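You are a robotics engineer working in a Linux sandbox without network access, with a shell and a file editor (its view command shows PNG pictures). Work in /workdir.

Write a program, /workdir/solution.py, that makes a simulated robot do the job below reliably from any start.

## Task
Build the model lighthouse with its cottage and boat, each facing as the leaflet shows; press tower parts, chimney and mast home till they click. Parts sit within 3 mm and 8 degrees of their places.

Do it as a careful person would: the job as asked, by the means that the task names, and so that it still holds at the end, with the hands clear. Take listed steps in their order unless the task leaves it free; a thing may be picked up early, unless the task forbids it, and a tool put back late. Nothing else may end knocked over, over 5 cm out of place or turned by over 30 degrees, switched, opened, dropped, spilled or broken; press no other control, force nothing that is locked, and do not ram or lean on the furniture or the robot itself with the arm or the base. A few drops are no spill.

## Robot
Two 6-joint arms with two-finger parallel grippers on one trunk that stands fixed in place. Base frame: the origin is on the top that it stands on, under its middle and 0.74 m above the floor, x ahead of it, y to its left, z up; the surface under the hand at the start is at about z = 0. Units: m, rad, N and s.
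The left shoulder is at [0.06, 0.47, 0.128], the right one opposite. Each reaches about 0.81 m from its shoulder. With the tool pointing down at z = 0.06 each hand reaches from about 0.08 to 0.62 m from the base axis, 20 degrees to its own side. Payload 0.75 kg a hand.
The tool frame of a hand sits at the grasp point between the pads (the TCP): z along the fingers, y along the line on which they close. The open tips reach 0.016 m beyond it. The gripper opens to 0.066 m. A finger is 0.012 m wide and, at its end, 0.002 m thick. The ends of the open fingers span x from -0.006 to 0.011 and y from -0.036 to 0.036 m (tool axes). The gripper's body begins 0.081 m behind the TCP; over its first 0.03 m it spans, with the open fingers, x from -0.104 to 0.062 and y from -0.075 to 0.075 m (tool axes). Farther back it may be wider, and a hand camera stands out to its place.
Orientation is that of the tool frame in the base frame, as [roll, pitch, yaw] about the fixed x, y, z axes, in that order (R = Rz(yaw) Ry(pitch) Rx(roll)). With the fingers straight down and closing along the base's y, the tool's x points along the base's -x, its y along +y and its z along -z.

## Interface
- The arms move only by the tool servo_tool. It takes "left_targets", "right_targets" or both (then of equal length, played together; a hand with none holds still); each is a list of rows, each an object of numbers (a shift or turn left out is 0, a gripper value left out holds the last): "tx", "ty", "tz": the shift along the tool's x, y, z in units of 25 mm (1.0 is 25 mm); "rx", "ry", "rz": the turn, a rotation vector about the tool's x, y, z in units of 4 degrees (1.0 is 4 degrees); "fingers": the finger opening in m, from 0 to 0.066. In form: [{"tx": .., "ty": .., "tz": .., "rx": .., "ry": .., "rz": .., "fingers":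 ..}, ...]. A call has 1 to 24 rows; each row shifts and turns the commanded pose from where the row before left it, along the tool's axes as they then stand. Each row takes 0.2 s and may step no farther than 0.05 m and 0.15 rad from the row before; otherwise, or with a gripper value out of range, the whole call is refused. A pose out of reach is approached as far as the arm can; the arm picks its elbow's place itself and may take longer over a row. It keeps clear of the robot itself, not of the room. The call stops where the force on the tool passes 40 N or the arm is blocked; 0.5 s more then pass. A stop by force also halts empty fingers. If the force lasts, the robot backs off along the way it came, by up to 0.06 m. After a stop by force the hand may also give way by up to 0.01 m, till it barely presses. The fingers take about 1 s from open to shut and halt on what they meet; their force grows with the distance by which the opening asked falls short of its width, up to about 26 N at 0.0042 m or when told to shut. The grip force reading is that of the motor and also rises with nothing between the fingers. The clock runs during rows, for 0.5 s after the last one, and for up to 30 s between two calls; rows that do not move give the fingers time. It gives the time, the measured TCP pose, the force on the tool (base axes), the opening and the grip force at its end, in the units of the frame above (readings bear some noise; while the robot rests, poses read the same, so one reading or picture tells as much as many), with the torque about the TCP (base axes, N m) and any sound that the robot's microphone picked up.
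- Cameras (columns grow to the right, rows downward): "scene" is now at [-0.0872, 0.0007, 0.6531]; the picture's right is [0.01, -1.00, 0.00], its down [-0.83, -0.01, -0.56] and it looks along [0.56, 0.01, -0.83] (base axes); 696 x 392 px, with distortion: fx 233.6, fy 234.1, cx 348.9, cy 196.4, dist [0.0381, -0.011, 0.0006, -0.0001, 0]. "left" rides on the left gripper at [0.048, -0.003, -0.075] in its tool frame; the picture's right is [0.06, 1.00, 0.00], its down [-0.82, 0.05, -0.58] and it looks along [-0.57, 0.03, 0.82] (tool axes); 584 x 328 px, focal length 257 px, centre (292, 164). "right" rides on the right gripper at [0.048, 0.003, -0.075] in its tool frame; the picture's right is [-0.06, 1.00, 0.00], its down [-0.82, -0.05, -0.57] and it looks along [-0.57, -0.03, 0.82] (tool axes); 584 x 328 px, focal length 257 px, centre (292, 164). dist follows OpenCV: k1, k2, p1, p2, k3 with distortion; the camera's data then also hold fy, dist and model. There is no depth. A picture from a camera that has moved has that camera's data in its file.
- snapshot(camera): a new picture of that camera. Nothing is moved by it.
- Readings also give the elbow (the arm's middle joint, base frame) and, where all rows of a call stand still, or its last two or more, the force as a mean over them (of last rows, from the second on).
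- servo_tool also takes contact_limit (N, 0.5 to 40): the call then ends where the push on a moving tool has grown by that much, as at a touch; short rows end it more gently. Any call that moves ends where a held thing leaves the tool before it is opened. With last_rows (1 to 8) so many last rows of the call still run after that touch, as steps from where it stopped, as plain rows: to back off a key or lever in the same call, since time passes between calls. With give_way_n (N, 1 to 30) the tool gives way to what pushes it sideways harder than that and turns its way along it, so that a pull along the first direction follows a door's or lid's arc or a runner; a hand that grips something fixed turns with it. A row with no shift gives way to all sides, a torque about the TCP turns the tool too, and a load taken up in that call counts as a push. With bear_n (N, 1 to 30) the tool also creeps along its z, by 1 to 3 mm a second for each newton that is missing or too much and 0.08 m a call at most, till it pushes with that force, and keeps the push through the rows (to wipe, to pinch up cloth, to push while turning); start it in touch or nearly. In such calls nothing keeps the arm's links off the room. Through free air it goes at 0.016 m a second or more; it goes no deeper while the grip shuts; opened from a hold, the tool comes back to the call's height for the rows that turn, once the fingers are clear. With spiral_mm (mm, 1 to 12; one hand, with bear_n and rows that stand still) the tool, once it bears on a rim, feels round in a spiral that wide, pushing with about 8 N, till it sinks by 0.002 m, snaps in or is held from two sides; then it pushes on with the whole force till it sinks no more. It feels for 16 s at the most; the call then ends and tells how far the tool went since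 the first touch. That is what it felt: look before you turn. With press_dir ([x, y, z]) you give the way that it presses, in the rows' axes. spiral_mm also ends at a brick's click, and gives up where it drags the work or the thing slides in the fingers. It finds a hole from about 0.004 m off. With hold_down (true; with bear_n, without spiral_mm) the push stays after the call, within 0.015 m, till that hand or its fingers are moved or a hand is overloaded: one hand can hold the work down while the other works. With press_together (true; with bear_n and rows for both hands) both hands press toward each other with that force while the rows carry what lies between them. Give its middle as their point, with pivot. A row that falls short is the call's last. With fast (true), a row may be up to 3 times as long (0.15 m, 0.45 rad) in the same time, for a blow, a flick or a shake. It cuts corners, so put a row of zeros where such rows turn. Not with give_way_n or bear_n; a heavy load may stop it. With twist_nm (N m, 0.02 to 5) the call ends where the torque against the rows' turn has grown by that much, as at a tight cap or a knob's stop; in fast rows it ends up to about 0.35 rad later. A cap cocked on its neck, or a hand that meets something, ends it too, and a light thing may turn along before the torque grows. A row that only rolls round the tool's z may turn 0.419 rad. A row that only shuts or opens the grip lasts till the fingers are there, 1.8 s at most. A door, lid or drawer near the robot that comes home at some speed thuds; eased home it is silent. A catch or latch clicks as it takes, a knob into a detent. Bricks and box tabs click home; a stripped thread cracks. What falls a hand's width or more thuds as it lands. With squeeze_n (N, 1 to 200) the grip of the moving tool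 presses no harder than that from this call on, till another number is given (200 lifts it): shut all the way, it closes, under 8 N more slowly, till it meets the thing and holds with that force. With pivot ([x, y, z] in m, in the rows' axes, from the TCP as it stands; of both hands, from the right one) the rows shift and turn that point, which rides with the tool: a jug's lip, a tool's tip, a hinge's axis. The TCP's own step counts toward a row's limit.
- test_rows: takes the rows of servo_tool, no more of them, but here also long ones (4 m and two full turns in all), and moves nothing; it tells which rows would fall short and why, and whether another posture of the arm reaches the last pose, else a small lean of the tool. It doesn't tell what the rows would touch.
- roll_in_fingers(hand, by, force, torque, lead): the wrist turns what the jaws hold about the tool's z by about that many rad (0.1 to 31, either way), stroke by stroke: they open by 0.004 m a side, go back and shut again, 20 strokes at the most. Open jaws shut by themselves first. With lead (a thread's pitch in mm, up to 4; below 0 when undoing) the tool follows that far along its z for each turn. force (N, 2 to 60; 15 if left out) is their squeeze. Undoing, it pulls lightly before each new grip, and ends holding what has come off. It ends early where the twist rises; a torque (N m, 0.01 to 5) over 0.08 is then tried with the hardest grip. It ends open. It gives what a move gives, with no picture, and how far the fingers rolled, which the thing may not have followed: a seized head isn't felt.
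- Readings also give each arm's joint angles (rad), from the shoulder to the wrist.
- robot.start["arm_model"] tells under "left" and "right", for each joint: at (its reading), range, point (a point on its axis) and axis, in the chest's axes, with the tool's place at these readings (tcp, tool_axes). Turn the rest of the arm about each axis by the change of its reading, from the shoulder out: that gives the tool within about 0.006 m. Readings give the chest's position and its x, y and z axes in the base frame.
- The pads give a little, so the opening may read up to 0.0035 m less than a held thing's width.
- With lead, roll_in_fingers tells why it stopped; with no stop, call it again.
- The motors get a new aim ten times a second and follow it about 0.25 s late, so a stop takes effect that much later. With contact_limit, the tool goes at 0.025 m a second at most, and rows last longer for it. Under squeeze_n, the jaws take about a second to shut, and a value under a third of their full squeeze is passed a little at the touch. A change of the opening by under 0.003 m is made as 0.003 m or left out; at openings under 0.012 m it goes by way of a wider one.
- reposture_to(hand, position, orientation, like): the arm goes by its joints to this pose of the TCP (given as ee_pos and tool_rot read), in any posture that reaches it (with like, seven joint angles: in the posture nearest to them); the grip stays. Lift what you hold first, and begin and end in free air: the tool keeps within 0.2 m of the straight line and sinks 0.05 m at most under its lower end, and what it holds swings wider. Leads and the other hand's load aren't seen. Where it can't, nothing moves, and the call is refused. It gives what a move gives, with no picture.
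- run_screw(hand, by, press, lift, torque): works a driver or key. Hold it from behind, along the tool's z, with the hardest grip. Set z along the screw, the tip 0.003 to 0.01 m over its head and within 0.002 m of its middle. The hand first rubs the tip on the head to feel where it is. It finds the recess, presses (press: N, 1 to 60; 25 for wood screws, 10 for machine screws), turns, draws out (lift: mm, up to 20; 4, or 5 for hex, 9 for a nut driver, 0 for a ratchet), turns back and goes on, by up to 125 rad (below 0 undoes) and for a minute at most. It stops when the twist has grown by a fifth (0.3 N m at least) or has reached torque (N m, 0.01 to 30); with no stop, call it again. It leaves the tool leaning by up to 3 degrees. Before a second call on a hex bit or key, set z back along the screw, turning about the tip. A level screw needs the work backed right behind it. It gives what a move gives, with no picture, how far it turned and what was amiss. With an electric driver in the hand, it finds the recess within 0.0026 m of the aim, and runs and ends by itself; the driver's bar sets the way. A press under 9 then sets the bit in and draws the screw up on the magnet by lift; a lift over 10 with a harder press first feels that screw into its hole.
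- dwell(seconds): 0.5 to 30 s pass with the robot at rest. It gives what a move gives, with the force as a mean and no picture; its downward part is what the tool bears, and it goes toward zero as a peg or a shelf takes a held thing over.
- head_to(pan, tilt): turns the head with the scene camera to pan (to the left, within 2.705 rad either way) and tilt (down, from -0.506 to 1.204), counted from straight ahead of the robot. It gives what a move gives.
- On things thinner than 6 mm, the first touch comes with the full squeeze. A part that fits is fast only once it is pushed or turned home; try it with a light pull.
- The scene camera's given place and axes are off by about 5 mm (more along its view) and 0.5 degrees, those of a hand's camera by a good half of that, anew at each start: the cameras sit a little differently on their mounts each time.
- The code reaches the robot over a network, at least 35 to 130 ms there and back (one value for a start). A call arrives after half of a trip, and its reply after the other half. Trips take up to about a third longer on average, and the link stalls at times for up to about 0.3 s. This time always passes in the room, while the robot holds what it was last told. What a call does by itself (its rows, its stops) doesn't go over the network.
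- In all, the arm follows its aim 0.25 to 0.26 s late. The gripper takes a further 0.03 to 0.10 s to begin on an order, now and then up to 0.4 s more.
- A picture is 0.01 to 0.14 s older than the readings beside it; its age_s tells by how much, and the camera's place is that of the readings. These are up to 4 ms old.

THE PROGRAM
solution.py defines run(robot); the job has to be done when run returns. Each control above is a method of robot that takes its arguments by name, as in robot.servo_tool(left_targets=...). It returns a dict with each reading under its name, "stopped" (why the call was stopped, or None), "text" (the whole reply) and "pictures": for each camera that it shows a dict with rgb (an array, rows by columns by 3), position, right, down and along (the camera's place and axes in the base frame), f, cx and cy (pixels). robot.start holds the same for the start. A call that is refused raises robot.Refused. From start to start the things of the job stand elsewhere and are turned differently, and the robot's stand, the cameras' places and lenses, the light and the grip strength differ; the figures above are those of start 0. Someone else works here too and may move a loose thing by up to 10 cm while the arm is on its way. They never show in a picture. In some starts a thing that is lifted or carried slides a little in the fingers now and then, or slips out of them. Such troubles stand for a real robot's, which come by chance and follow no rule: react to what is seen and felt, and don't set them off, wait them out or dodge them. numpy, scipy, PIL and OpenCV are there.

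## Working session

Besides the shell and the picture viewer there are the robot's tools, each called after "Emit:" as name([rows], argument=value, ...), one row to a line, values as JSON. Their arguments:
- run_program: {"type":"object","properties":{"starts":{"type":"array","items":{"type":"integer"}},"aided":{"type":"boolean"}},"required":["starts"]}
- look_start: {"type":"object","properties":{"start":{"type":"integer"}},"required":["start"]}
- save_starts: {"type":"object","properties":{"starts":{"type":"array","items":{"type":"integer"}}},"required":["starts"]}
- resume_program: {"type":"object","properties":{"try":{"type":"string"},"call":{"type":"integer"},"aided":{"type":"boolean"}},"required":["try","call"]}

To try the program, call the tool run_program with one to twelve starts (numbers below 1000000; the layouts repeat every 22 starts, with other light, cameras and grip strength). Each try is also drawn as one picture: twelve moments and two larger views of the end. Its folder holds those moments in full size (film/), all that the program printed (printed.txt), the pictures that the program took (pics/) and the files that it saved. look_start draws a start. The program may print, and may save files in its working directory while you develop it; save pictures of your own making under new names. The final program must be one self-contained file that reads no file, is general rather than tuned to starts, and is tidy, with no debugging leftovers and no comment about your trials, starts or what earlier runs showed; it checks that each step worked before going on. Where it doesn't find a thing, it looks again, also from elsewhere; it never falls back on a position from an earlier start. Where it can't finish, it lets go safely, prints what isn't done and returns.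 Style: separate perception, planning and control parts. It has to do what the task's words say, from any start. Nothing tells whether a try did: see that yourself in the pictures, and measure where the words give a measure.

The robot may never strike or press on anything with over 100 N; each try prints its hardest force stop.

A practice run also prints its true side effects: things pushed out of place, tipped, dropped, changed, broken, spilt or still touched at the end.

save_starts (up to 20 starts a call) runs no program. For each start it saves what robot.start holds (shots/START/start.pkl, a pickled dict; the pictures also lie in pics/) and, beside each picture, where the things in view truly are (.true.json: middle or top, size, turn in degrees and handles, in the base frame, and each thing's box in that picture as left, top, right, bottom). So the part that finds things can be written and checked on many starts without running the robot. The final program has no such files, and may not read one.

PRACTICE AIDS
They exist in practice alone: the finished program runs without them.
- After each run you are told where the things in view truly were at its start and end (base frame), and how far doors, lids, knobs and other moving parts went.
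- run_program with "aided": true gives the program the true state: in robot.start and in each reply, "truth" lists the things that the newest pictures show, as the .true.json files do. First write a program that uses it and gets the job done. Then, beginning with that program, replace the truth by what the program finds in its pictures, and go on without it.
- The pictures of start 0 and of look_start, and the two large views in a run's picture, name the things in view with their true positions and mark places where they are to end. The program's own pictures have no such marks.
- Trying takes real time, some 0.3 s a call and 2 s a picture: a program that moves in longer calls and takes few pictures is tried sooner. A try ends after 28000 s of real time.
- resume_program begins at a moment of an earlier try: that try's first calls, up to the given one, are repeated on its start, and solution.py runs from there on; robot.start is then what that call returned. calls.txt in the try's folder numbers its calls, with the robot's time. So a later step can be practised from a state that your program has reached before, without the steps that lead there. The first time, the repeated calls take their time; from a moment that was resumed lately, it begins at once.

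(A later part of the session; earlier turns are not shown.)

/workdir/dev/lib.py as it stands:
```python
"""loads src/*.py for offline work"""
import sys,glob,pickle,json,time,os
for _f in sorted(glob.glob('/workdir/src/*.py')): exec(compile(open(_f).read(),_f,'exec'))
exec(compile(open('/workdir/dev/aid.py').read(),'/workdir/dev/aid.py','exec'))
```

```bash
cd /workdir && wc -l src/*.py && cat dev/x6.py && python3 dev/t33.py 026_start2 479 612 y | cut -c1-260
```

```text
    31 src/00_head.py
    74 src/10_frames.py
   323 src/20_shapes.py
    67 src/30_kin.py
   308 src/40_vision.py
   156 src/50_belief.py
   238 src/55_world.py
   185 src/58_search.py
   171 src/60_room.py
   274 src/64_holds.py
   158 src/70_arm.py
   232 src/80_scout.py
   283 src/85_hands.py
    90 src/90_job.py
  2590 total
# pop / recover experiment on the gallery
RESUME=('024_start2',461); CAP=1400; CAP_S=1500
def FIX(job):
    w=job.world; n=w.clicks; w.clicks=Counter({PARTS[0]:n}); w.site=PARTS[0]
def HOOK():
    def exp(job):
        w=job.world; g=w.things['gallery']; K=g.kind
        h=job.handler=Handler(job.scout,plan_move(w,g)); h.grasp(); arm=h.arm; hold=h.move.hold
        def afresh():
            h.let_go(True); h.watch_fitted()
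            try: h.close_in()
            except Trouble: h.close_in()
        def A(): afresh(); h.press(24,False); arm.relax()
        def B(): afresh(); h.press(27,True); arm.relax()
        def C():
            afresh(); T=arm.tool.placed(); c=frame(g.placed()[:3,3])
            for a in (4,8,8): arm.creep(h.joints(c@frame(rotation=turn(2,a*DEG))@inverse(c)@T))
            h.let_go(True); g.pose=g.pose@frame(rotation=turn(2,-8*DEG)); arm.creep(h.joints(h.grasp_pose())); h.close_in(); h.press(24,False); arm.relax()
        def D():
            afresh(); T=arm.tool.placed()
            for a in (2,4,4): arm.creep(h.joints(T,a*MM*UP))
            A()
        def E():
            h.let_go(True); h.watch_fitted(); T=h.grasp_pose(); low=apply(T,TIP_CORNERS); low=low[low[:,2].argmin()]
            P=shifted(T,apply(g.placed(),np.array([0,0,22*MM]))-low)
            h.glide(lambda:T,0*UP,25*MM*UP,3); arm.grip(.014); h.glide(lambda:P,(T-P)[:3,3]+25*MM*UP,6*MM*UP,3); h.glide(lambda:P,6*MM*UP,1*MM*UP,3)
            w.belief.attach(g,arm.tool,spread(.5*MM,DEG)); g.pose=inverse(P)@w.own_seat(g)
            h.press(36,False); arm.relax(); w.reseat(g,0,spread(.8*MM,DEG))
            h.glide(lambda:P,0*UP,12*MM*UP,2); arm.grip(.066); h.glide(lambda:T,(P-T)[:3,3]+12*MM*UP,15*MM*UP,3); h.glide(lambda:T,15*MM*UP,0*UP,3); h.close_in()
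        orders=['AEDCB','ADCEB','ACDEB']; hard=0
        for k in range(12):
            ang=[180,0,150,30][k%4]; log('== %d shove %g'%(SPY.n,ang))
            if k: afresh()
            st=Stroke(arm); out=turn(2,ang*DEG)@unit((arm.tool.placed()[:3,3]-SHOULDER[arm.side])*(1,1,0))
            for s in range(10):
                st.steer(out*.8*MM); st.send(LAG_RESTING[1]); state(arm,'shove')
                if not w.clicked(K): break
            for r in orders[hard%3]:
                log('== %d remedy %s'%(SPY.n,r)); locals()[r]() if 0 else dict(A=A,B=B,C=C,D=D,E=E)[r](); log('  clicks after',r,w.clicks[PARTS[0]])
                if w.clicked(K): break
            hard+=r!='A'
            if not w.clicked(K): return
    Job.build=exp
exec(open('/workdir/dev/x_trace.py').read())
479 grip    L -29 -10 6 1 | f@87 wrr@123 wwr@114 nrr@123 nwr@131 g@-178 
480 shove   [-0.0 -0.1 0.1] L -19 -10 6 4 | f@87 wrr@123 wwr@114 nrr@123 nwr@131 g+1@-178 
481 shove   [0.1 -0.1 0.1] L -19 -9 6 9 | f@87 wrr@123 wwr@114 nrr@123 nwr@131 g@-178 
482 shove   [-0.1 -0.5 0.1] L -19 -9 3 10 | f@87 wrr@123 wwr@114 nrr@123 nwr@131 g@-178 
483 shove   [-1.1 -1.6 0.2] L -19 -7 2 5 | f@87 wrr/1@124 wwr/1@114 nrr/1@123 nwr/1@132 g/1@-178 pop
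484 cmd     [-1.3 -1.9 0.3] L -19 -5 0 -2 | f@87 wrr@124 wwr/1@114 nrr/1@124 nwr/1@132 g/1@-178 pop
485 grip    L -19 -4 -1 -3 | f@87 wrr@124 wwr@114 nrr+1@124 nwr+1@132 g+1@-178 snap
486 snap | f@87 wrr@124 wwr@114 nrr+1@124 nwr+1@132 g+1@-178 
487 creep   L -28 -1 2 -7 | f@87 wrr@124 wwr@114 nrr+1@124 nwr+1@132 g+1@-178 
488 creep   L -31 1 3 -10 | f@87 wrr@124 wwr@114 nrr+1@124 nwr+1@132 g+1@-178 
489 creep   L -32 0 2 -9 | f@87 wrr@124 wwr@114 nrr+1@124 nwr+1@132 g+1@-178 
490 creep   L -29 -8 1 0 | f@87 wrr@124 wwr@114 nrr+1@124 nwr+1@132 g+1@-178 
491 creep   L -27 -16 0 3 | f@87 wrr@124 wwr@114 nrr+1@124 nwr+1@132 g+1@-178 
492 grip    L -26 -10 2 -6 | f@87 wrr+2@124 wwr+2@115 nrr+2@124 nwr+2@132 g+2@-178 
493 press3  [0.0 0.6 -0.5] L 0 0 -1 2 | f@87 wrr+1@124 wwr+1@115 nrr+2@124 nwr+2@132 g+2@-178 
494 press6  [0.4 0.9 -0.7] L 2 10 -1 -1 | f@87 wrr+1@124 wwr+1@115 nrr+2@124 nwr+2@132 g+2@-178 
495 press9  [1.0 1.0 -2.3] L 11 9 -1 10 | f@87 wrr@124 wwr@115 nrr@124 nwr@132 g+1@-178 
496 press9  [0.6 0.6 -2.4] L 11 10 0 10 | f@87 wrr@124 wwr@115 nrr@124 nwr+1@132 g+1@-178 
497 press12 [0.5 0.6 -2.4] L 15 14 -1 12 | f@87 wrr@124 wwr@115 nrr@124 nwr+1@132 g+1@-178 
498 press15 [0.3 0.4 -2.6] L 20 18 0 14 | f@87 wrr@124 wwr@115 nrr@124 nwr@132 g+1@-178 
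499 press18 [0.0 0.4 -2.6] L 23 26 -1 11 | f@87 wrr@124 wwr@115 nrr@124 nwr@132 g@-178 
500 press21 [-0.1 0.1 -5.2] L 30 20 -1 21 | f@87 wrr@124 wwr@115 nrr@124 nwr@132 g@-178 
501 cmd     [-0.5 -0.3 -6.6] L -21 -5 2 -4 | f@87 wrr@123 wwr@114 nrr@123 nwr+1@131 g+1@-178 
502 cmd     [-0.2 -0.1 -6.6] L -19 -7 0 2 | f@87 wrr@123 wwr@114 nrr@123 nwr+1@131 g+1@-178 
503 grip    L -19 -11 -2 3 | f@87 wrr@123 wwr@114 nrr+1@123 nwr+1@131 g+1@-178 
504 snap | f@87 wrr@123 wwr@114 nrr+1@123 nwr+1@131 g+1@-178 
505 creep   L -29 -20 -1 2 | f@87 wrr@123 wwr@114 nrr+1@123 nwr+1@131 g+1@-178 
506 creep   L -29 -18 0 0 | f@87 wrr@123 wwr@114 nrr+1@123 nwr+1@131 g+1@-178 
507 creep   L -26 -12 0 -3 | f@87 wrr@123 wwr@114 nrr+1@123 nwr+1@131 g+1@-178 
508 grip    L -26 -12 3 -2 | f@87 wrr@123 wwr@114 nrr+1@123 nwr+1@131 g+1@-178 
509 creep   L -7 -12 3 2 | f@87 wrr@123 wwr@114 nrr+1@123 nwr+1@131 g+1@-178 
510 creep   L -3 -13 1 3 | f@87 wrr@123 wwr@114 nrr+1@123 nwr+1@131 g+1@-178 
511 creep   L 0 -13 1 3 | f@87 wrr@123 wwr@114 nrr+1@123 nwr+1@131 g+1@-178 
512 creep   L 0 -11 0 6 | f@87 wrr@123 wwr@114 nrr+1@123 nwr+1@131 g+1@-178 
513 creep   L -5 -6 2 0 | f@87 wrr@123 wwr@114 nrr+1@123 nwr+1@131 g+1@-178 
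514 creep   L -27 -2 2 -1 | f@87 wrr@123 wwr@114 nrr@123 nwr+1@131 g+1@-178 
515 press3  [0.5 0.4 1.1] L 2 -2 0 3 | f@87 wrr@123 wwr@114 nrr@123 nwr+1@131 g+1@-178 
516 press6  [0.8 0.6 1.1] L 5 3 0 5 | f@87 wrr@123 wwr@114 nrr@123 nwr+1@131 g@-178 
517 press9  [0.8 0.5 0.9] L 13 2 0 12 | f@87 wrr@123 wwr@114 nrr@123 nwr+1@131 g@-178 
518 press12 [0.6 0.4 0.8] L 15 7 0 11 | f@87 wrr@123 wwr@114 nrr@123 nwr+1@131 g@-178 
519 press15 [0.6 0.6 0.8] L 21 9 -1 17 | f@87 wrr@123 wwr@114 nrr@123 nwr@131 g@-178 
520 press18 [0.4 0.6 0.7] L 24 14 -2 16 | f@87 wrr@123 wwr@114 nrr@123 nwr@131 g@-178 
521 press21 [0.3 0.5 0.6] L 30 17 -2 19 | f@87 wrr@123 wwr@114 nrr@123 nwr@131 g+1@-178 
522 press24 [0.5 0.2 0.5] L 34 20 -1 22 | f@87 wrr@123 wwr@114 nrr@123 nwr@131 g@-178 
523 press27 [0.5 0.3 0.4] L 40 21 -1 27 | f@87 wrr@123 wwr@114 nrr@123 nwr@131 g@-178 
524 press30 [0.1 -0.0 0.5] L 43 25 -1 26 | f@87 wrr@123 wwr@114 nrr@123 nwr@131 g@-178 
525 press33 [-0.1 -0.2 0.4] L 47 30 -1 24 | f@87 wrr@123 wwr@114 nrr@123 nwr@131 g@-178 
526 press36 [0.3 0.1 0.3] L 52 33 -1 26 | f@87 wrr@123 wwr@114 nrr@123 nwr@131 g@-178 
527 cmd     [-0.0 0.2 1.2] L -16 -8 1 2 | f@87 wrr@123 wwr@114 nrr@123 nwr@131 g@-178 
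528 creep   L -5 -24 -2 4 | f@87 wrr/1@123 wwr/1@114 nrr/1@123 nwr/1@131 g/1@-178 
529 creep   L -3 -21 -4 1 | f@87 wrr@123 wwr@114 nrr@123 nwr@131 g@-178 
530 grip    L -4 -18 0 3 | f@87 wrr@123 wwr@114 nrr@123 nwr@131 g@-178 
531 creep   L -7 -9 0 0 | f@87 wrr@123 wwr@114 nrr@123 nwr@131 g@-178 
532 creep   L -28 -2 1 -6 | f@87 wrr@123 wwr@114 nrr@123 nwr@131 g@-178 
533 creep   L -31 -4 3 -3 | f@87 wrr@123 wwr@114 nrr@123 nwr@131 g@-178 
534 creep   L -34 -1 4 -6 | f@87 wrr@123 wwr@114 nrr@123 nwr@131 g@-178 
535 creep   L -34 3 6 -9 | f@87 wrr@123 wwr@114 nrr@123 nwr@131 g@-178 
536 creep   L -33 4 5 -15 | f@87 wrr@123 wwr@114 nrr@123 nwr@131 g@-178 
537 creep   L 0 -16 2 4 | f@87 wrr@123 wwr@114 nrr@123 nwr@131 g@-178 
538 creep   L -1 -20 8 2 | f@87 wrr@123 wwr@114 nrr@123 nwr@131 g@-178 
539 creep   L -2 -19 5 -1 | f@87 wrr@123 wwr@114 nrr@123 nwr@131 g@-178 
540 creep   L -1 -22 1 0 | f@87 wrr@123 wwr@114 nrr@123 nwr@131 g@-178 
541 creep   L -2 -19 0 1 | f@87 wrr@123 wwr@114 nrr@123 nwr@131 g@-178 
542 grip    L -4 -16 0 -2 | f@87 wrr@123 wwr@114 nrr@123 nwr/1@131 g/1@-178 
543 cmd     [-0.3 0.6 0.1] L -20 -4 0 0 | f@87 wrr@123 wwr@114 nrr@123 nwr/1@131 g/1@-178 
544 grip    L -20 -4 0 0 | f@87 wrr@123 wwr@114 nrr@123 nwr@131 g@-178 
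545 snap | f@87 wrr@123 wwr@114 nrr@123 nwr@131 g@-178 
546 creep   L -32 -5 0 -2 | f@87 wrr@123 wwr@114 nrr@123 nwr@131 g@-178 
547 creep   L -26 -12 -2 4 | f@87 wrr@123 wwr@114 nrr@123 nwr@131 g@-178 
548 creep   L -24 -18 -3 8 | f@87 wrr@123 wwr@114 nrr@123 nwr@131 g@-178 
549 creep   L -22 -23 -4 13 | f@87 wrr@123 wwr@114 nrr@123 nwr@131 g@-178 
550 creep   L -20 -15 1 -1 | f@87 wrr@123 wwr@114 nrr@123 nwr@131 g@-178 
551 grip    L -20 -15 0 -3 | f@87 wrr@123 wwr@114 nrr@123 nwr@131 g@-178 
552 creep   [-0.1 -0.3 0.7] L -22 -20 -5 2 | f@87 wrr@123 wwr@114 nrr@123 nwr+1@131 g+1@-178 
553 creep   [0.4 -0.6 3.4] L -22 -21 -3 1 | f@87 wrr+3@123 wwr+3@114 nrr+3@123 nwr+3@131 g+4@-179 
554 creep   [0.5 -0.6 5.4] L -20 -18 0 -1 | f@87 wrr+5@123 wwr+5@114 nrr+5@123 nwr+5@131 g+5@-179 
555 cmd     [0.3 -0.5 5.4] L -19 -6 -1 0 | f@87 wrr+5@123 wwr+5@114 nrr+5@123 nwr+5@131 g+5@-179 
556 grip    L -19 -6 -1 0 | f@87 wrr+1@123 wwr+1@114 nrr+1@123 nwr+2@131 g+2@-179 
557 snap | f@87 wrr+1@123 wwr+1@114 nrr+1@123 nwr+2@131 g+2@-179 
558 creep   L -6 -9 2 -1 | f@87 wrr+1@123 wwr+1@114 nrr+1@123 nwr+2@131 g+2@-179 
559 creep   L -4 -12 3 -2 | f@87 wrr+1@123 wwr+1@114 nrr+1@123 nwr+2@131 g+2@-179 
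560 creep   L -4 -17 4 0 | f@87 wrr+1@123 wwr+1@114 nrr+1@123 nwr+2@131 g+2@-179 
561 creep   L -5 -13 6 -5 | f@87 wrr+1@123 wwr+1@114 nrr+1@123 nwr+2@131 g+2@-179 
562 grip    L -5 -13 4 -5 | f@87 wrr+1@123 wwr+1@114 nrr+1@123 nwr+2@131 g+2@-179 
563 press3  [0.9 1.1 0.7] L 1 -2 -2 8 | f@87 wrr+1@123 wwr+1@114 nrr+1@123 nwr+1@131 g+1@-179 
564 press6  [0.6 1.2 0.7] L 6 3 -4 9 | f@87 wrr+1@123 wwr+1@114 nrr+1@123 nwr+1@131 g+1@-179 
565 press9  [-0.4 0.1 -0.8] L 11 3 -2 8 | f@87 wrr@123 wwr@114 nrr@123 nwr@131 g@-179 
566 press12 [-0.2 0.3 -1.0] L 15 8 -1 10 | f@87 wrr@123 wwr@114 nrr@123 nwr@131 g@-179 
567 press15 [-0.1 0.3 -1.0] L 21 9 -1 14 | f@87 wrr@123 wwr@114 nrr@123 nwr@131 g@-179 
568 press18 [-0.1 0.3 -1.0] L 25 13 -1 16 | f@87 wrr@123 wwr@114 nrr@123 nwr@131 g@-179 
569 press21 [-0.7 -0.1 -1.3] L 30 16 -4 15 | f@87 wrr@123 wwr@114 nrr@123 nwr/1@131 g/1@-179 
570 press21 [-0.5 -0.1 -1.3] L 29 15 -1 13 | f@87 wrr@123 wwr@114 nrr@123 nwr@131 g/1@-179 
571 press24 [-0.0 0.3 -1.4] L 33 19 -1 15 | f@87 wrr@123 wwr@114 nrr@123 nwr@131 g@-179 
572 cmd     [-0.1 0.5 -1.0] L -20 -1 1 -4 | f@87 wrr@123 wwr@114 nrr@123 nwr@131 g@-179 
573 cmd     [-0.1 0.5 -1.0] L -19 -5 0 0 | f@87 wrr@123 wwr@114 nrr@123 nwr@131 g@-179 
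574 grip    L -19 -5 1 0 | f@87 wrr@123 wwr@114 nrr@123 nwr@131 g@-179 
575 snap | f@87 wrr@123 wwr@114 nrr@123 nwr@131 g@-179 
576 creep   L -28 0 -1 -8 | f@87 wrr@123 wwr@114 nrr@123 nwr@131 g@-179 
577 grip    L -28 -2 -1 -5 | f@87 wrr@123 wwr@114 nrr@123 nwr@131 g@-179 
578 creep   [-0.3 0.3 0.4] L -23 -8 0 1 | f@87 wrr@127 wwr@118 nrr@127 nwr@135 g@-174 
579 creep   [-1.4 -1.0 0.6] L 0 -20 6 5 | f@87 wrr/1@131 wwr/1@121 nrr/1@131 nwr/1@139 g/1@-171 
580 creep   [-0.7 -0.1 0.2] L 0 -18 2 2 | f@87 wrr@131 wwr@122 nrr@131 nwr@139 g@-170 
581 cmd     [-0.9 -0.2 0.4] L -20 -3 0 -3 | f@87 wrr@131 wwr@122 nrr@131 nwr@139 g@-170 
582 grip    L -21 -2 1 -5 | f@87 wrr@131 wwr@122 nrr@131 nwr@139 g@-170 
583 creep   L -28 -8 -2 -5 | f@87 wrr@131 wwr@122 nrr@131 nwr@139 g@-170 
584 creep   L -30 -11 -8 -5 | f@87 wrr@131 wwr@122 nrr@131 nwr@139 g@-170 
585 creep   L -28 -12 -2 1 | f@87 wrr@131 wwr@122 nrr@131 nwr@139 g@-170 
586 grip    L -29 -9 -1 -2 | f@87 wrr@131 wwr@122 nrr@131 nwr@139 g@-170 
587 press3  [0.6 0.4 -0.3] L 2 -3 2 9 | f@87 wrr@131 wwr@122 nrr@131 nwr@139 g@-170 
588 press6  [0.1 0.2 -0.4] L 7 0 0 11 | f@87 wrr@131 wwr@122 nrr@131 nwr@139 g@-170 
589 press9  [0.0 0.1 -0.5] L 12 2 0 14 | f@87 wrr@131 wwr@122 nrr@131 nwr@139 g@-170 
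590 press12 [-0.1 -0.1 -0.5] L 15 7 0 14 | f@87 wrr@131 wwr@122 nrr@131 nwr@139 g@-170 
591 press15 [-0.1 -0.0 -0.5] L 20 12 -2 15 | f@87 wrr@131 wwr@122 nrr@131 nwr@139 g@-170 
592 press18 [-0.3 -0.1 -0.6] L 26 14 -2 18 | f@87 wrr@131 wwr@122 nrr@131 nwr@139 g@-170 
593 press21 [-0.4 -0.3 -1.6] L 26 20 -3 16 | f@87 wrr@131 wwr@122 nrr@131 nwr@139 g@-171 
594 press24 [-1.1 -1.0 -3.4] L 32 24 0 13 | f@87 wrr@131 wwr@122 nrr/1@131 nwr/1@139 g/1@-171 
595 cmd     [-1.5 -1.1 -4.1] L -19 -7 1 0 | f@87 wrr@131 wwr@122 nrr@131 nwr/1@138 g@-171 
596 cmd     [-1.5 -1.1 -4.1] L -19 -6 -1 0 | f@87 wrr@131 wwr@122 nrr@131 nwr/1@138 g@-171 
597 grip    L -20 -4 0 -8 | f@87 wrr@131 wwr@122 nrr@131 nwr@138 g@-171 
598 snap | f@87 wrr@131 wwr@122 nrr@131 nwr@138 g@-171 
599 creep   L -33 2 2 -14 | f@87 wrr@131 wwr@122 nrr@131 nwr@138 g@-171 
600 creep   L -34 4 3 -14 | f@87 wrr@131 wwr@122 nrr@131 nwr@138 g@-171 
601 creep   L -37 7 4 -16 | f@87 wrr@131 wwr@122 nrr@131 nwr@138 g@-171 
602 creep   L -33 0 3 -7 | f@87 wrr@131 wwr@122 nrr@131 nwr@138 g@-171 
603 grip    L -33 0 1 -6 | f@87 wrr@131 wwr@122 nrr@131 nwr@138 g@-171 
604 press3  [0.3 -0.4 -0.1] L 2 0 -1 0 | f@87 wrr@131 wwr@122 nrr@131 nwr@138 g@-171 
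605 press6  [0.3 -0.4 -0.2] L 7 2 0 1 | f@87 wrr@131 wwr@122 nrr@131 nwr@138 g@-171 
606 press9  [0.6 -0.2 -0.3] L 10 8 -2 2 | f@87 wrr@131 wwr@122 nrr@131 nwr@138 g@-171 
607 press12 [0.7 0.0 -0.3] L 16 10 -1 8 | f@87 wrr@131 wwr@122 nrr@131 nwr@138 g@-171 
608 press15 [0.8 0.0 -0.4] L 20 14 -1 10 | f@87 wrr@131 wwr@122 nrr@131 nwr@138 g@-171 
609 press18 [0.8 -0.0 -0.5] L 25 17 -1 13 | f@87 wrr@131 wwr@122 nrr@131 nwr@138 g@-171 
610 press21 [0.6 -0.7 -0.8] L 31 18 -1 16 | f@87 wrr@131 wwr@122 nrr@131 nwr@138 g@-171 
611 press24 [-0.2 -0.9 -3.0] L 31 22 2 13 | f@87 wrr@131 wwr@122 nrr@131 nwr/1@138 g/1@-172 
612 cmd     [-1.0 -1.4 -2.0] L -19 0 -2 -10 | f@87 wrr+2/1@131 wwr+2/1@122 nrr+2/1@131 nwr+2/1@138 g+2/1@-172 
```

```bash
cd /workdir && cat src/85_hands.py src/90_job.py
```

```text
# ======================================================================================
# Control: picking, fitting and pressing
# ======================================================================================

SLIPS = (spread(3 * MM, 7 * DEG), spread(7 * MM, 18 * DEG))    # so far a piece may have slid in the fingers
EMPTY = 0.0015    # fingers that shut to this opening hold nothing
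TOUCH, PRESSES = 9, (27, 30, 33, 33)    # the greatest forces for trying a piece on its peg and for pressing it home
ALOFT = 0.12      # from this height on, a small push from the side undoes the joints of the tower


def untried(misses):
    """Where a peg most likely is, from where it is thought to be, after it has been missed at these places."""
    places = np.mgrid[-4:4.1:0.25, -4:4.1:0.25].reshape(2, -1).T * MM
    nearness = np.exp(-(norm(places - np.reshape(misses, (-1, 1, 2))) / (1.3 * MM)) ** 2)
    return places[(np.log(1 - 0.7 * nearness).sum(0) - 0.5 * (norm(places) / (1.5 * MM)) ** 2).argmax()]


class Handler:
    """Carries out one move."""

    def __init__(self, scout, move):
        self.scout, self.world, self.move = scout, scout.world, move
        self.arm, self.thing = scout.arms[move.side], move.thing
        self.width = None     # the opening when the piece was gripped
        self.close = False    # the fingers are down among the things
        self.world.site = stack(self.thing.kind)[0]

    def holding(self):
        return self.thing.parent is self.arm.tool

    def opening(self):
        return self.world.openings[self.arm.side]

    def joints(self, tool, shift=0):
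        joints = self.arm.tool.joints_for(shifted(tool, shift))
        if not np.isfinite(joints).all():
            raise Trouble(f"the {self.arm.side} arm can't reach so far")
        return joints

    def glide(self, tool, start, end, steps):
        """Creeps along a line of shifts from a pose that may change as more becomes known."""
        self.close = True
        for shift in np.linspace(start, end, steps + 1)[1:]:
            self.arm.creep(self.joints(tool(), shift))

    def draw_back(self, fitting):
        arm = self.arm
        start = arm.tool.at(arm.aim)
        over, clear = approach(self.thing.kind, start, fitting)
        if np.isfinite([arm.tool.joints_for(shifted(start, shift)) for shift in (over, clear)]).all():
            self.glide(lambda: start, 0 * over, over, 4)
            arm.follow([self.joints(start, clear)], 0.012)
        else:
            arm.follow([arm.aim - (0, 0.08, 0, 0, 0, 0)], 0.008)
        self.close = False

    def watch(self, things, shifted_by):
        """Takes a look, making sure that the loose things around are still where they were."""
        shot = self.scout.look(self.arm, things, shifted_by)
        for thing in self.scout.audit(shot):
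            raise Trouble(f"the {thing.name} isn't where it was")
        return shot

    def watch_resting(self):
        thing = self.thing
        self.watch(self.scout.landmarks(thing.middle(), thing) + [thing], {thing: resting_doubt(thing.kind, thing.placed(), 4 * MM, 8 * DEG)})

    def watch_held(self, others=(), shifted_by=()):
        """Looks at how the fingers have the piece, and at other things."""
        thing = self.thing
        if abs(self.opening() - self.width) > 2.5 * MM:
            raise Trouble(f"the fingers no longer hold the {thing.name} properly")
        self.world.loosen(thing, spread(0.15 * MM, 0.25 * DEG))
        shot = self.watch([thing, *others], {thing: SLIPS[0], **dict(shifted_by)})
        if shot.qualities.get(thing.name, 1) < GOOD_FIT and (self.world.sight(shot, thing, SLIPS[1]) or 0) < POOR_FIT:
            raise Trouble(f"the {thing.name} doesn't show where the fingers should have it")

    def grasp_pose(self):
        return self.thing.placed() @ self.move.hold.tool

    def grasp(self):
        arm, thing = self.scout.call(self.move.side), self.thing
        thing.pose = self.move.source if thing.parent is None else inverse(thing.parent.placed()) @ self.move.source
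        over, clear = approach(thing.kind, self.grasp_pose(), False)
        arm.grip(opening_for(self.move.hold.width))
        arm.travel(self.joints(self.grasp_pose(), clear))
        for start, end, steps in ((clear, (clear + over) / 2, 2), ((clear + over) / 2, over, 3), (over, 3 * MM * UP, 4)):
            self.watch_resting()
            self.glide(self.grasp_pose, start, end, steps)
        self.watch_resting()
        self.close_in()

    def close_in(self):
        """Brings the open fingers the last bit to the piece, and shuts them."""
        arm, thing, hold = self.arm, self.thing, self.move.hold
        for _ in range(5):
            arm.creep(self.joints(self.grasp_pose()))
            if norm(arm.error()) < 1.2 * MM:
                break
        if norm(arm.error()) > 4 * MM:
            raise Trouble(f"the fingers don't get down to the {thing.name}")
        arm.grip(0)
        self.width, thing.examined = self.opening(), False
        if not max(hold.width - 0.004 if hold.exact else 0.005, EMPTY) < self.width < hold.width + 0.003:
            raise Trouble(f"the fingers don't get hold of the {thing.name}")
        self.take_hold()

    def lift(self):
        self.draw_back(self.thing.kind.rise > self.thing.kind.depth)
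        self.watch_held()

    def take_hold(self):
        """Enters that the piece has been drawn between the pads and now rides with the tool."""
        world, thing, tool, hold = self.world, self.thing, self.arm.tool, self.move.hold
        centre, across, pose = tool.placed()[:3, 3], tool.placed()[:3, 1], thing.placed()
        noise = spread(0.5 * MM, (1.5 if hold.exact else 15) * DEG)
        noise[:3, :3] += np.outer(across, across) * (2 * MM) ** 2
        world.belief.attach(thing, tool, noise)
        if hold.exact:
            row = np.r_[across, np.cross(pose[:3, :3] @ hold.contact, across)]
            middle = shifted(pose, across * ((centre - apply(pose, hold.contact)) @ across))
            world.belief.measure(thing, tool, middle, np.outer(row, row) / (0.3 * MM) ** 2)

    def let_go(self, fitting):
        """Opens the fingers, leaving the piece in its seat or on the ground."""
        arm, thing = self.arm, self.thing
        arm.relax()
        if fitting:
            self.world.reseat(thing, 0, spread(0.8 * MM, 1.5 * DEG))
        else:
            self.world.belief.attach(thing, None, spread(0.5 * MM, DEG))
        thing.suspect = fitting
        arm.grip(opening_for(self.move.hold.width, fitting))

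    def back_off(self):
        """Gets clear after trouble. A piece that is no longer between the fingers is lost."""
        arm, thing = self.arm, self.thing
        arm.relax()
        if self.holding():
            arm.grip(0)
            if self.opening() < EMPTY:
                self.world.belief.attach(thing, None, spread(MM, DEG))
                thing.lost, thing.suspect = True, self.move.final and norm(self.world.misfit(thing)[:2]) < 0.03
        elif self.close:
            arm.grip(max(opening_for(self.move.hold.width), self.opening()))
        if self.close:
            self.draw_back(True)

    def lower(self, stroke, point, aim, done):
        """Lowers a point of the piece onto an aim, and on till done or till it stands firmly on something."""
        force = 0
        for _ in range(20):
            before = point()
            if done() or force > TOUCH:
                break
            if before[2] > aim[2] + 0.7 * MM and force <= 3:
                stroke.steer(0.5 * np.r_[aim[:2] - stroke.landing(before, aim[2]), 0])
            stroke.push(force, max(force - 3, 0))
            force = force + 3 if point()[2] > before[2] - 0.7 * MM else max(force - 3, 0)

    def set_down(self):
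        """Puts the piece on the table or a tray."""
        arm, thing, target, hold = self.arm, self.thing, self.move.target, self.move.hold

        def tool():
            pose = target @ (inverse(thing.pose) if hold.exact else hold.tool)
            lowest = apply(pose @ thing.pose, thing.kind.mesh.hull)[:, 2].min()
            return shifted(pose, UP * (self.world.floor(target[None, :3, 3])[0] - lowest))

        over, clear = approach(thing.kind, tool(), False)
        arm.travel(self.joints(tool(), clear))
        self.scout.look(arm, [thing] + self.scout.landmarks(target[:3, 3], thing), {thing: SLIPS[0]})
        self.glide(tool, clear, over, 4)
        self.glide(tool, over, 6 * MM * UP, 3)

        def point():
            return (arm.tool.placed() - tool())[:3, 3]

        self.lower(Stroke(arm), point, np.zeros(3), lambda: point()[2] < -8 * MM)
        self.let_go(False)
        self.draw_back(False)

    def surroundings(self):
        """The island, what the piece goes onto and the other fitted pieces around."""
        below = [self.world.things[kind.name] for kind in stack(self.thing.kind)[-2::-1]]
        return [self.world.things["island"], *below[:3], *[other for other in self.world.near(self.thing.middle(), 0.1) if other.home][:3]]

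    def watch_fit(self):
        island = self.world.things["island"]
        self.watch_held(self.surroundings(), {island: resting_doubt(island.kind, island.placed(), 3 * MM, 1.5 * DEG)})

    def miss(self):
        return self.world.misfit(self.thing)[:3]

    def fit(self):
        """Takes the piece over its peg and tries it on, looking again after a few tries; then finishes it."""
        thing, world, kind, misses = self.thing, self.world, self.thing.kind, []
        seat = inverse(world.seat(kind)) @ self.move.target

        def tool():
            return world.seat(kind) @ seat @ inverse(thing.pose)

        over, clear = approach(kind, tool(), True)
        hover = UP * (kind.depth + 6) * MM
        self.arm.travel(self.joints(tool(), clear))
        self.watch_fit()
        self.glide(tool, clear, over, 4)
        for _ in range(4):
            self.watch_fit()
            self.glide(tool, over, hover, int(norm(over - hover) / (4 * MM)) + 1)
            self.watch_fit()
            if self.try_on(misses):
                return self.finish(False)
            self.arm.relax()
            self.glide(tool, hover, over, 2)
        raise Trouble(f"the {thing.name} doesn't go onto its peg")

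    def try_on(self, misses):
        """Lowers the piece a few times, each time where its peg most likely is. Tells whether it has gone on."""
        stroke, depth = Stroke(self.arm), self.thing.kind.depth * MM

        def entered():
            return self.world.clicked(self.thing.kind) or self.miss()[2] < depth - 3.3 * MM

        for _ in range(3):
            self.lower(stroke, self.miss, np.r_[untried(misses), depth], entered)
            if entered():
                return True
            misses.append(self.miss()[:2])
            stroke.steer(0.7 * np.r_[untried(misses) - misses[-1], 0])
            for effort in (1, 1, 2, 2, 3):
                if self.miss()[2] < depth + 2 * MM:
                    stroke.lift(effort)
        return False

    def finish(self, unstrained):
        """Presses the piece home, lets go and looks whether it sits. High up it is first gripped afresh, free of strain."""
        world, thing, kind = self.world, self.thing, self.thing.kind
        thing.home, aloft = False, world.seat(kind)[2, 3] > ALOFT
        for round_, most in enumerate(PRESSES if kind.clicks else [TOUCH] * (unstrained or not aloft)):
            if world.clicked(kind):
                break
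            if round_ > 0 or (aloft and not unstrained):
                self.grip_afresh()
            self.press(most, round_ > 0)
            self.arm.relax()
        self.let_go(True)
        self.draw_back(True)
        if not self.watch_fitted() or not (world.clicked(kind) or world.sits(thing)):
            raise Trouble(f"the {thing.name} doesn't sit in its place")
        self.scout.accept(thing)

    def watch_fitted(self):
        """Looks at the piece that has been let go. Tells whether it shows."""
        island = self.world.things["island"]
        doubts = {self.thing: SLIPS[0], island: resting_doubt(island.kind, island.placed(), 3 * MM, 1.5 * DEG)}
        return self.thing not in self.scout.look(self.arm, self.surroundings() + [self.thing], doubts).absent

    def grip_afresh(self):
        self.let_go(True)
        if not (self.watch_fitted() and self.world.on_peg(self.thing)):
            raise Trouble(f"the {self.thing.name} hasn't stayed on its peg")
        self.close_in()

    def press(self, most, sway):
        """Pushes straight down, harder step by step till it clicks or the pads slide; at the end it may sway a little."""
        stroke, start = Stroke(self.arm), self.miss()
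        stroke.stay, last = self.arm.tool.joints + LAG_RESTING, start
        outward = unit((self.arm.tool.placed()[:3, 3] - SHOULDER[self.arm.side]) * (1, 1, 0))
        stages = [(force, 0) for force in range(3, most + 1, 3)] + [(most - 6, offset) for offset in (MM, -MM) * sway]
        with suppress(Trouble):
            for force, offset in stages:
                for _ in range(4):
                    if self.world.clicked(self.thing.kind) or self.arm.force() > 36:
                        return
                    stroke.push(force, force + 1)
                    now = self.miss()
                    sunk, aside, last = last[2] - now[2], (now - start) * (1, 1, 0) - offset * outward, now
                    if now[2] < -4.5 * MM or (force > 15 and now[2] < -1.5 * MM and sunk > 1.2 * MM):
                        return
                    stroke.steer(-sunk * UP - 0.7 * unit(aside) * max(norm(aside) - 0.3 * MM, 0))
                    if norm(aside) < (0.5 if offset else 1.2) * MM and sunk < 1.5 * MM:
                        break
# ======================================================================================
# Control: the job
# ======================================================================================

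MOST_STEPS = 14    # for one part


class Job:
    def __init__(self, robot):
        self.robot, self.world = robot, World(robot.start)
        self.arms = {side: Arm(robot, self.world, side) for side in SIDES}
        self.scout = Scout(robot, self.world, self.arms)
        self.handler, self.failed, self.steps = None, {kind: [] for kind in PARTS}, Counter()

    def pending(self):
        return [kind for kind in PARTS if not (self.world.knows(kind.name) and self.world.things[kind.name].home)]

    def attempt(self, action, *arguments):
        """Tells whether an action worked, and gets clear if it didn't."""
        try:
            action(*arguments)
            return True
        except (Trouble, self.robot.Refused) as trouble:
            print(trouble)
            if self.handler is not None:
                self.failed[self.handler.thing.kind].append(self.handler.move)
                with suppress(Trouble, self.robot.Refused):
                    self.handler.back_off()
            return False

    def prepare(self):
        for arm in self.arms.values():
            arm.sync(arm.tool.joints + LAG_RESTING)
        self.scout.survey_table()
        self.scout.take_stock()

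    def build(self):
        while self.pending():
            self.step(self.pending()[0])
        self.secure()

    def step(self, kind):
        self.steps[kind] += 1
        if self.steps[kind] > MOST_STEPS:
            raise GiveUp(f"the {kind.name} can't be got into its place")
        self.attempt(self.advance, kind)

    def advance(self, kind):
        """Takes a part one move toward its place."""
        world, scout, handler = self.world, self.scout, self.handler
        if handler is not None and handler.holding():
            scout.find_fixtures()
            handler.move = plan_onward(world, handler.move, False)
            return handler.set_down()
        self.handler = None
        scout.find_fixtures()
        if kind.name in world.things and world.things[kind.name].suspect:
            scout.inspect(world.things[kind.name])
        scout.find_missing()
        thing = world.things[kind.name]
        if thing.parent is not None and world.sits(thing) and world.clicked(kind) == kind.clicks:
            return scout.accept(thing)
        if thing.parent is None and not thing.examined and (kind.facings > 1 or not thing.upright() or self.steps[kind] > 1):
            scout.examine(thing)
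            scout.find_missing()
        self.carry(thing)

    def carry(self, thing):
        seated = self.world.on_peg(thing)
        handler = self.handler = Handler(self.scout, plan_move(self.world, thing, self.failed[thing.kind]))
        handler.grasp()
        if seated and handler.thing is thing:
            return handler.finish(True)
        handler.lift()
        if handler.move.final:
            handler.move = plan_onward(self.world, handler.move, True)
        handler.fit() if handler.move.final else handler.set_down()

    def secure(self):
        """Presses on the top of each stack again as long as a joint in it is undone."""
        for kind in 2 * [kind for kind in PARTS if kind.clicks and not any(other.on == kind.name for other in PARTS)]:
            if not self.world.clicked(kind) and kind not in self.pending():
                self.handler = None
                self.attempt(self.carry, self.world.things[kind.name])


def run(robot):
    job = Job(robot)
    job.prepare()
    job.build()
```

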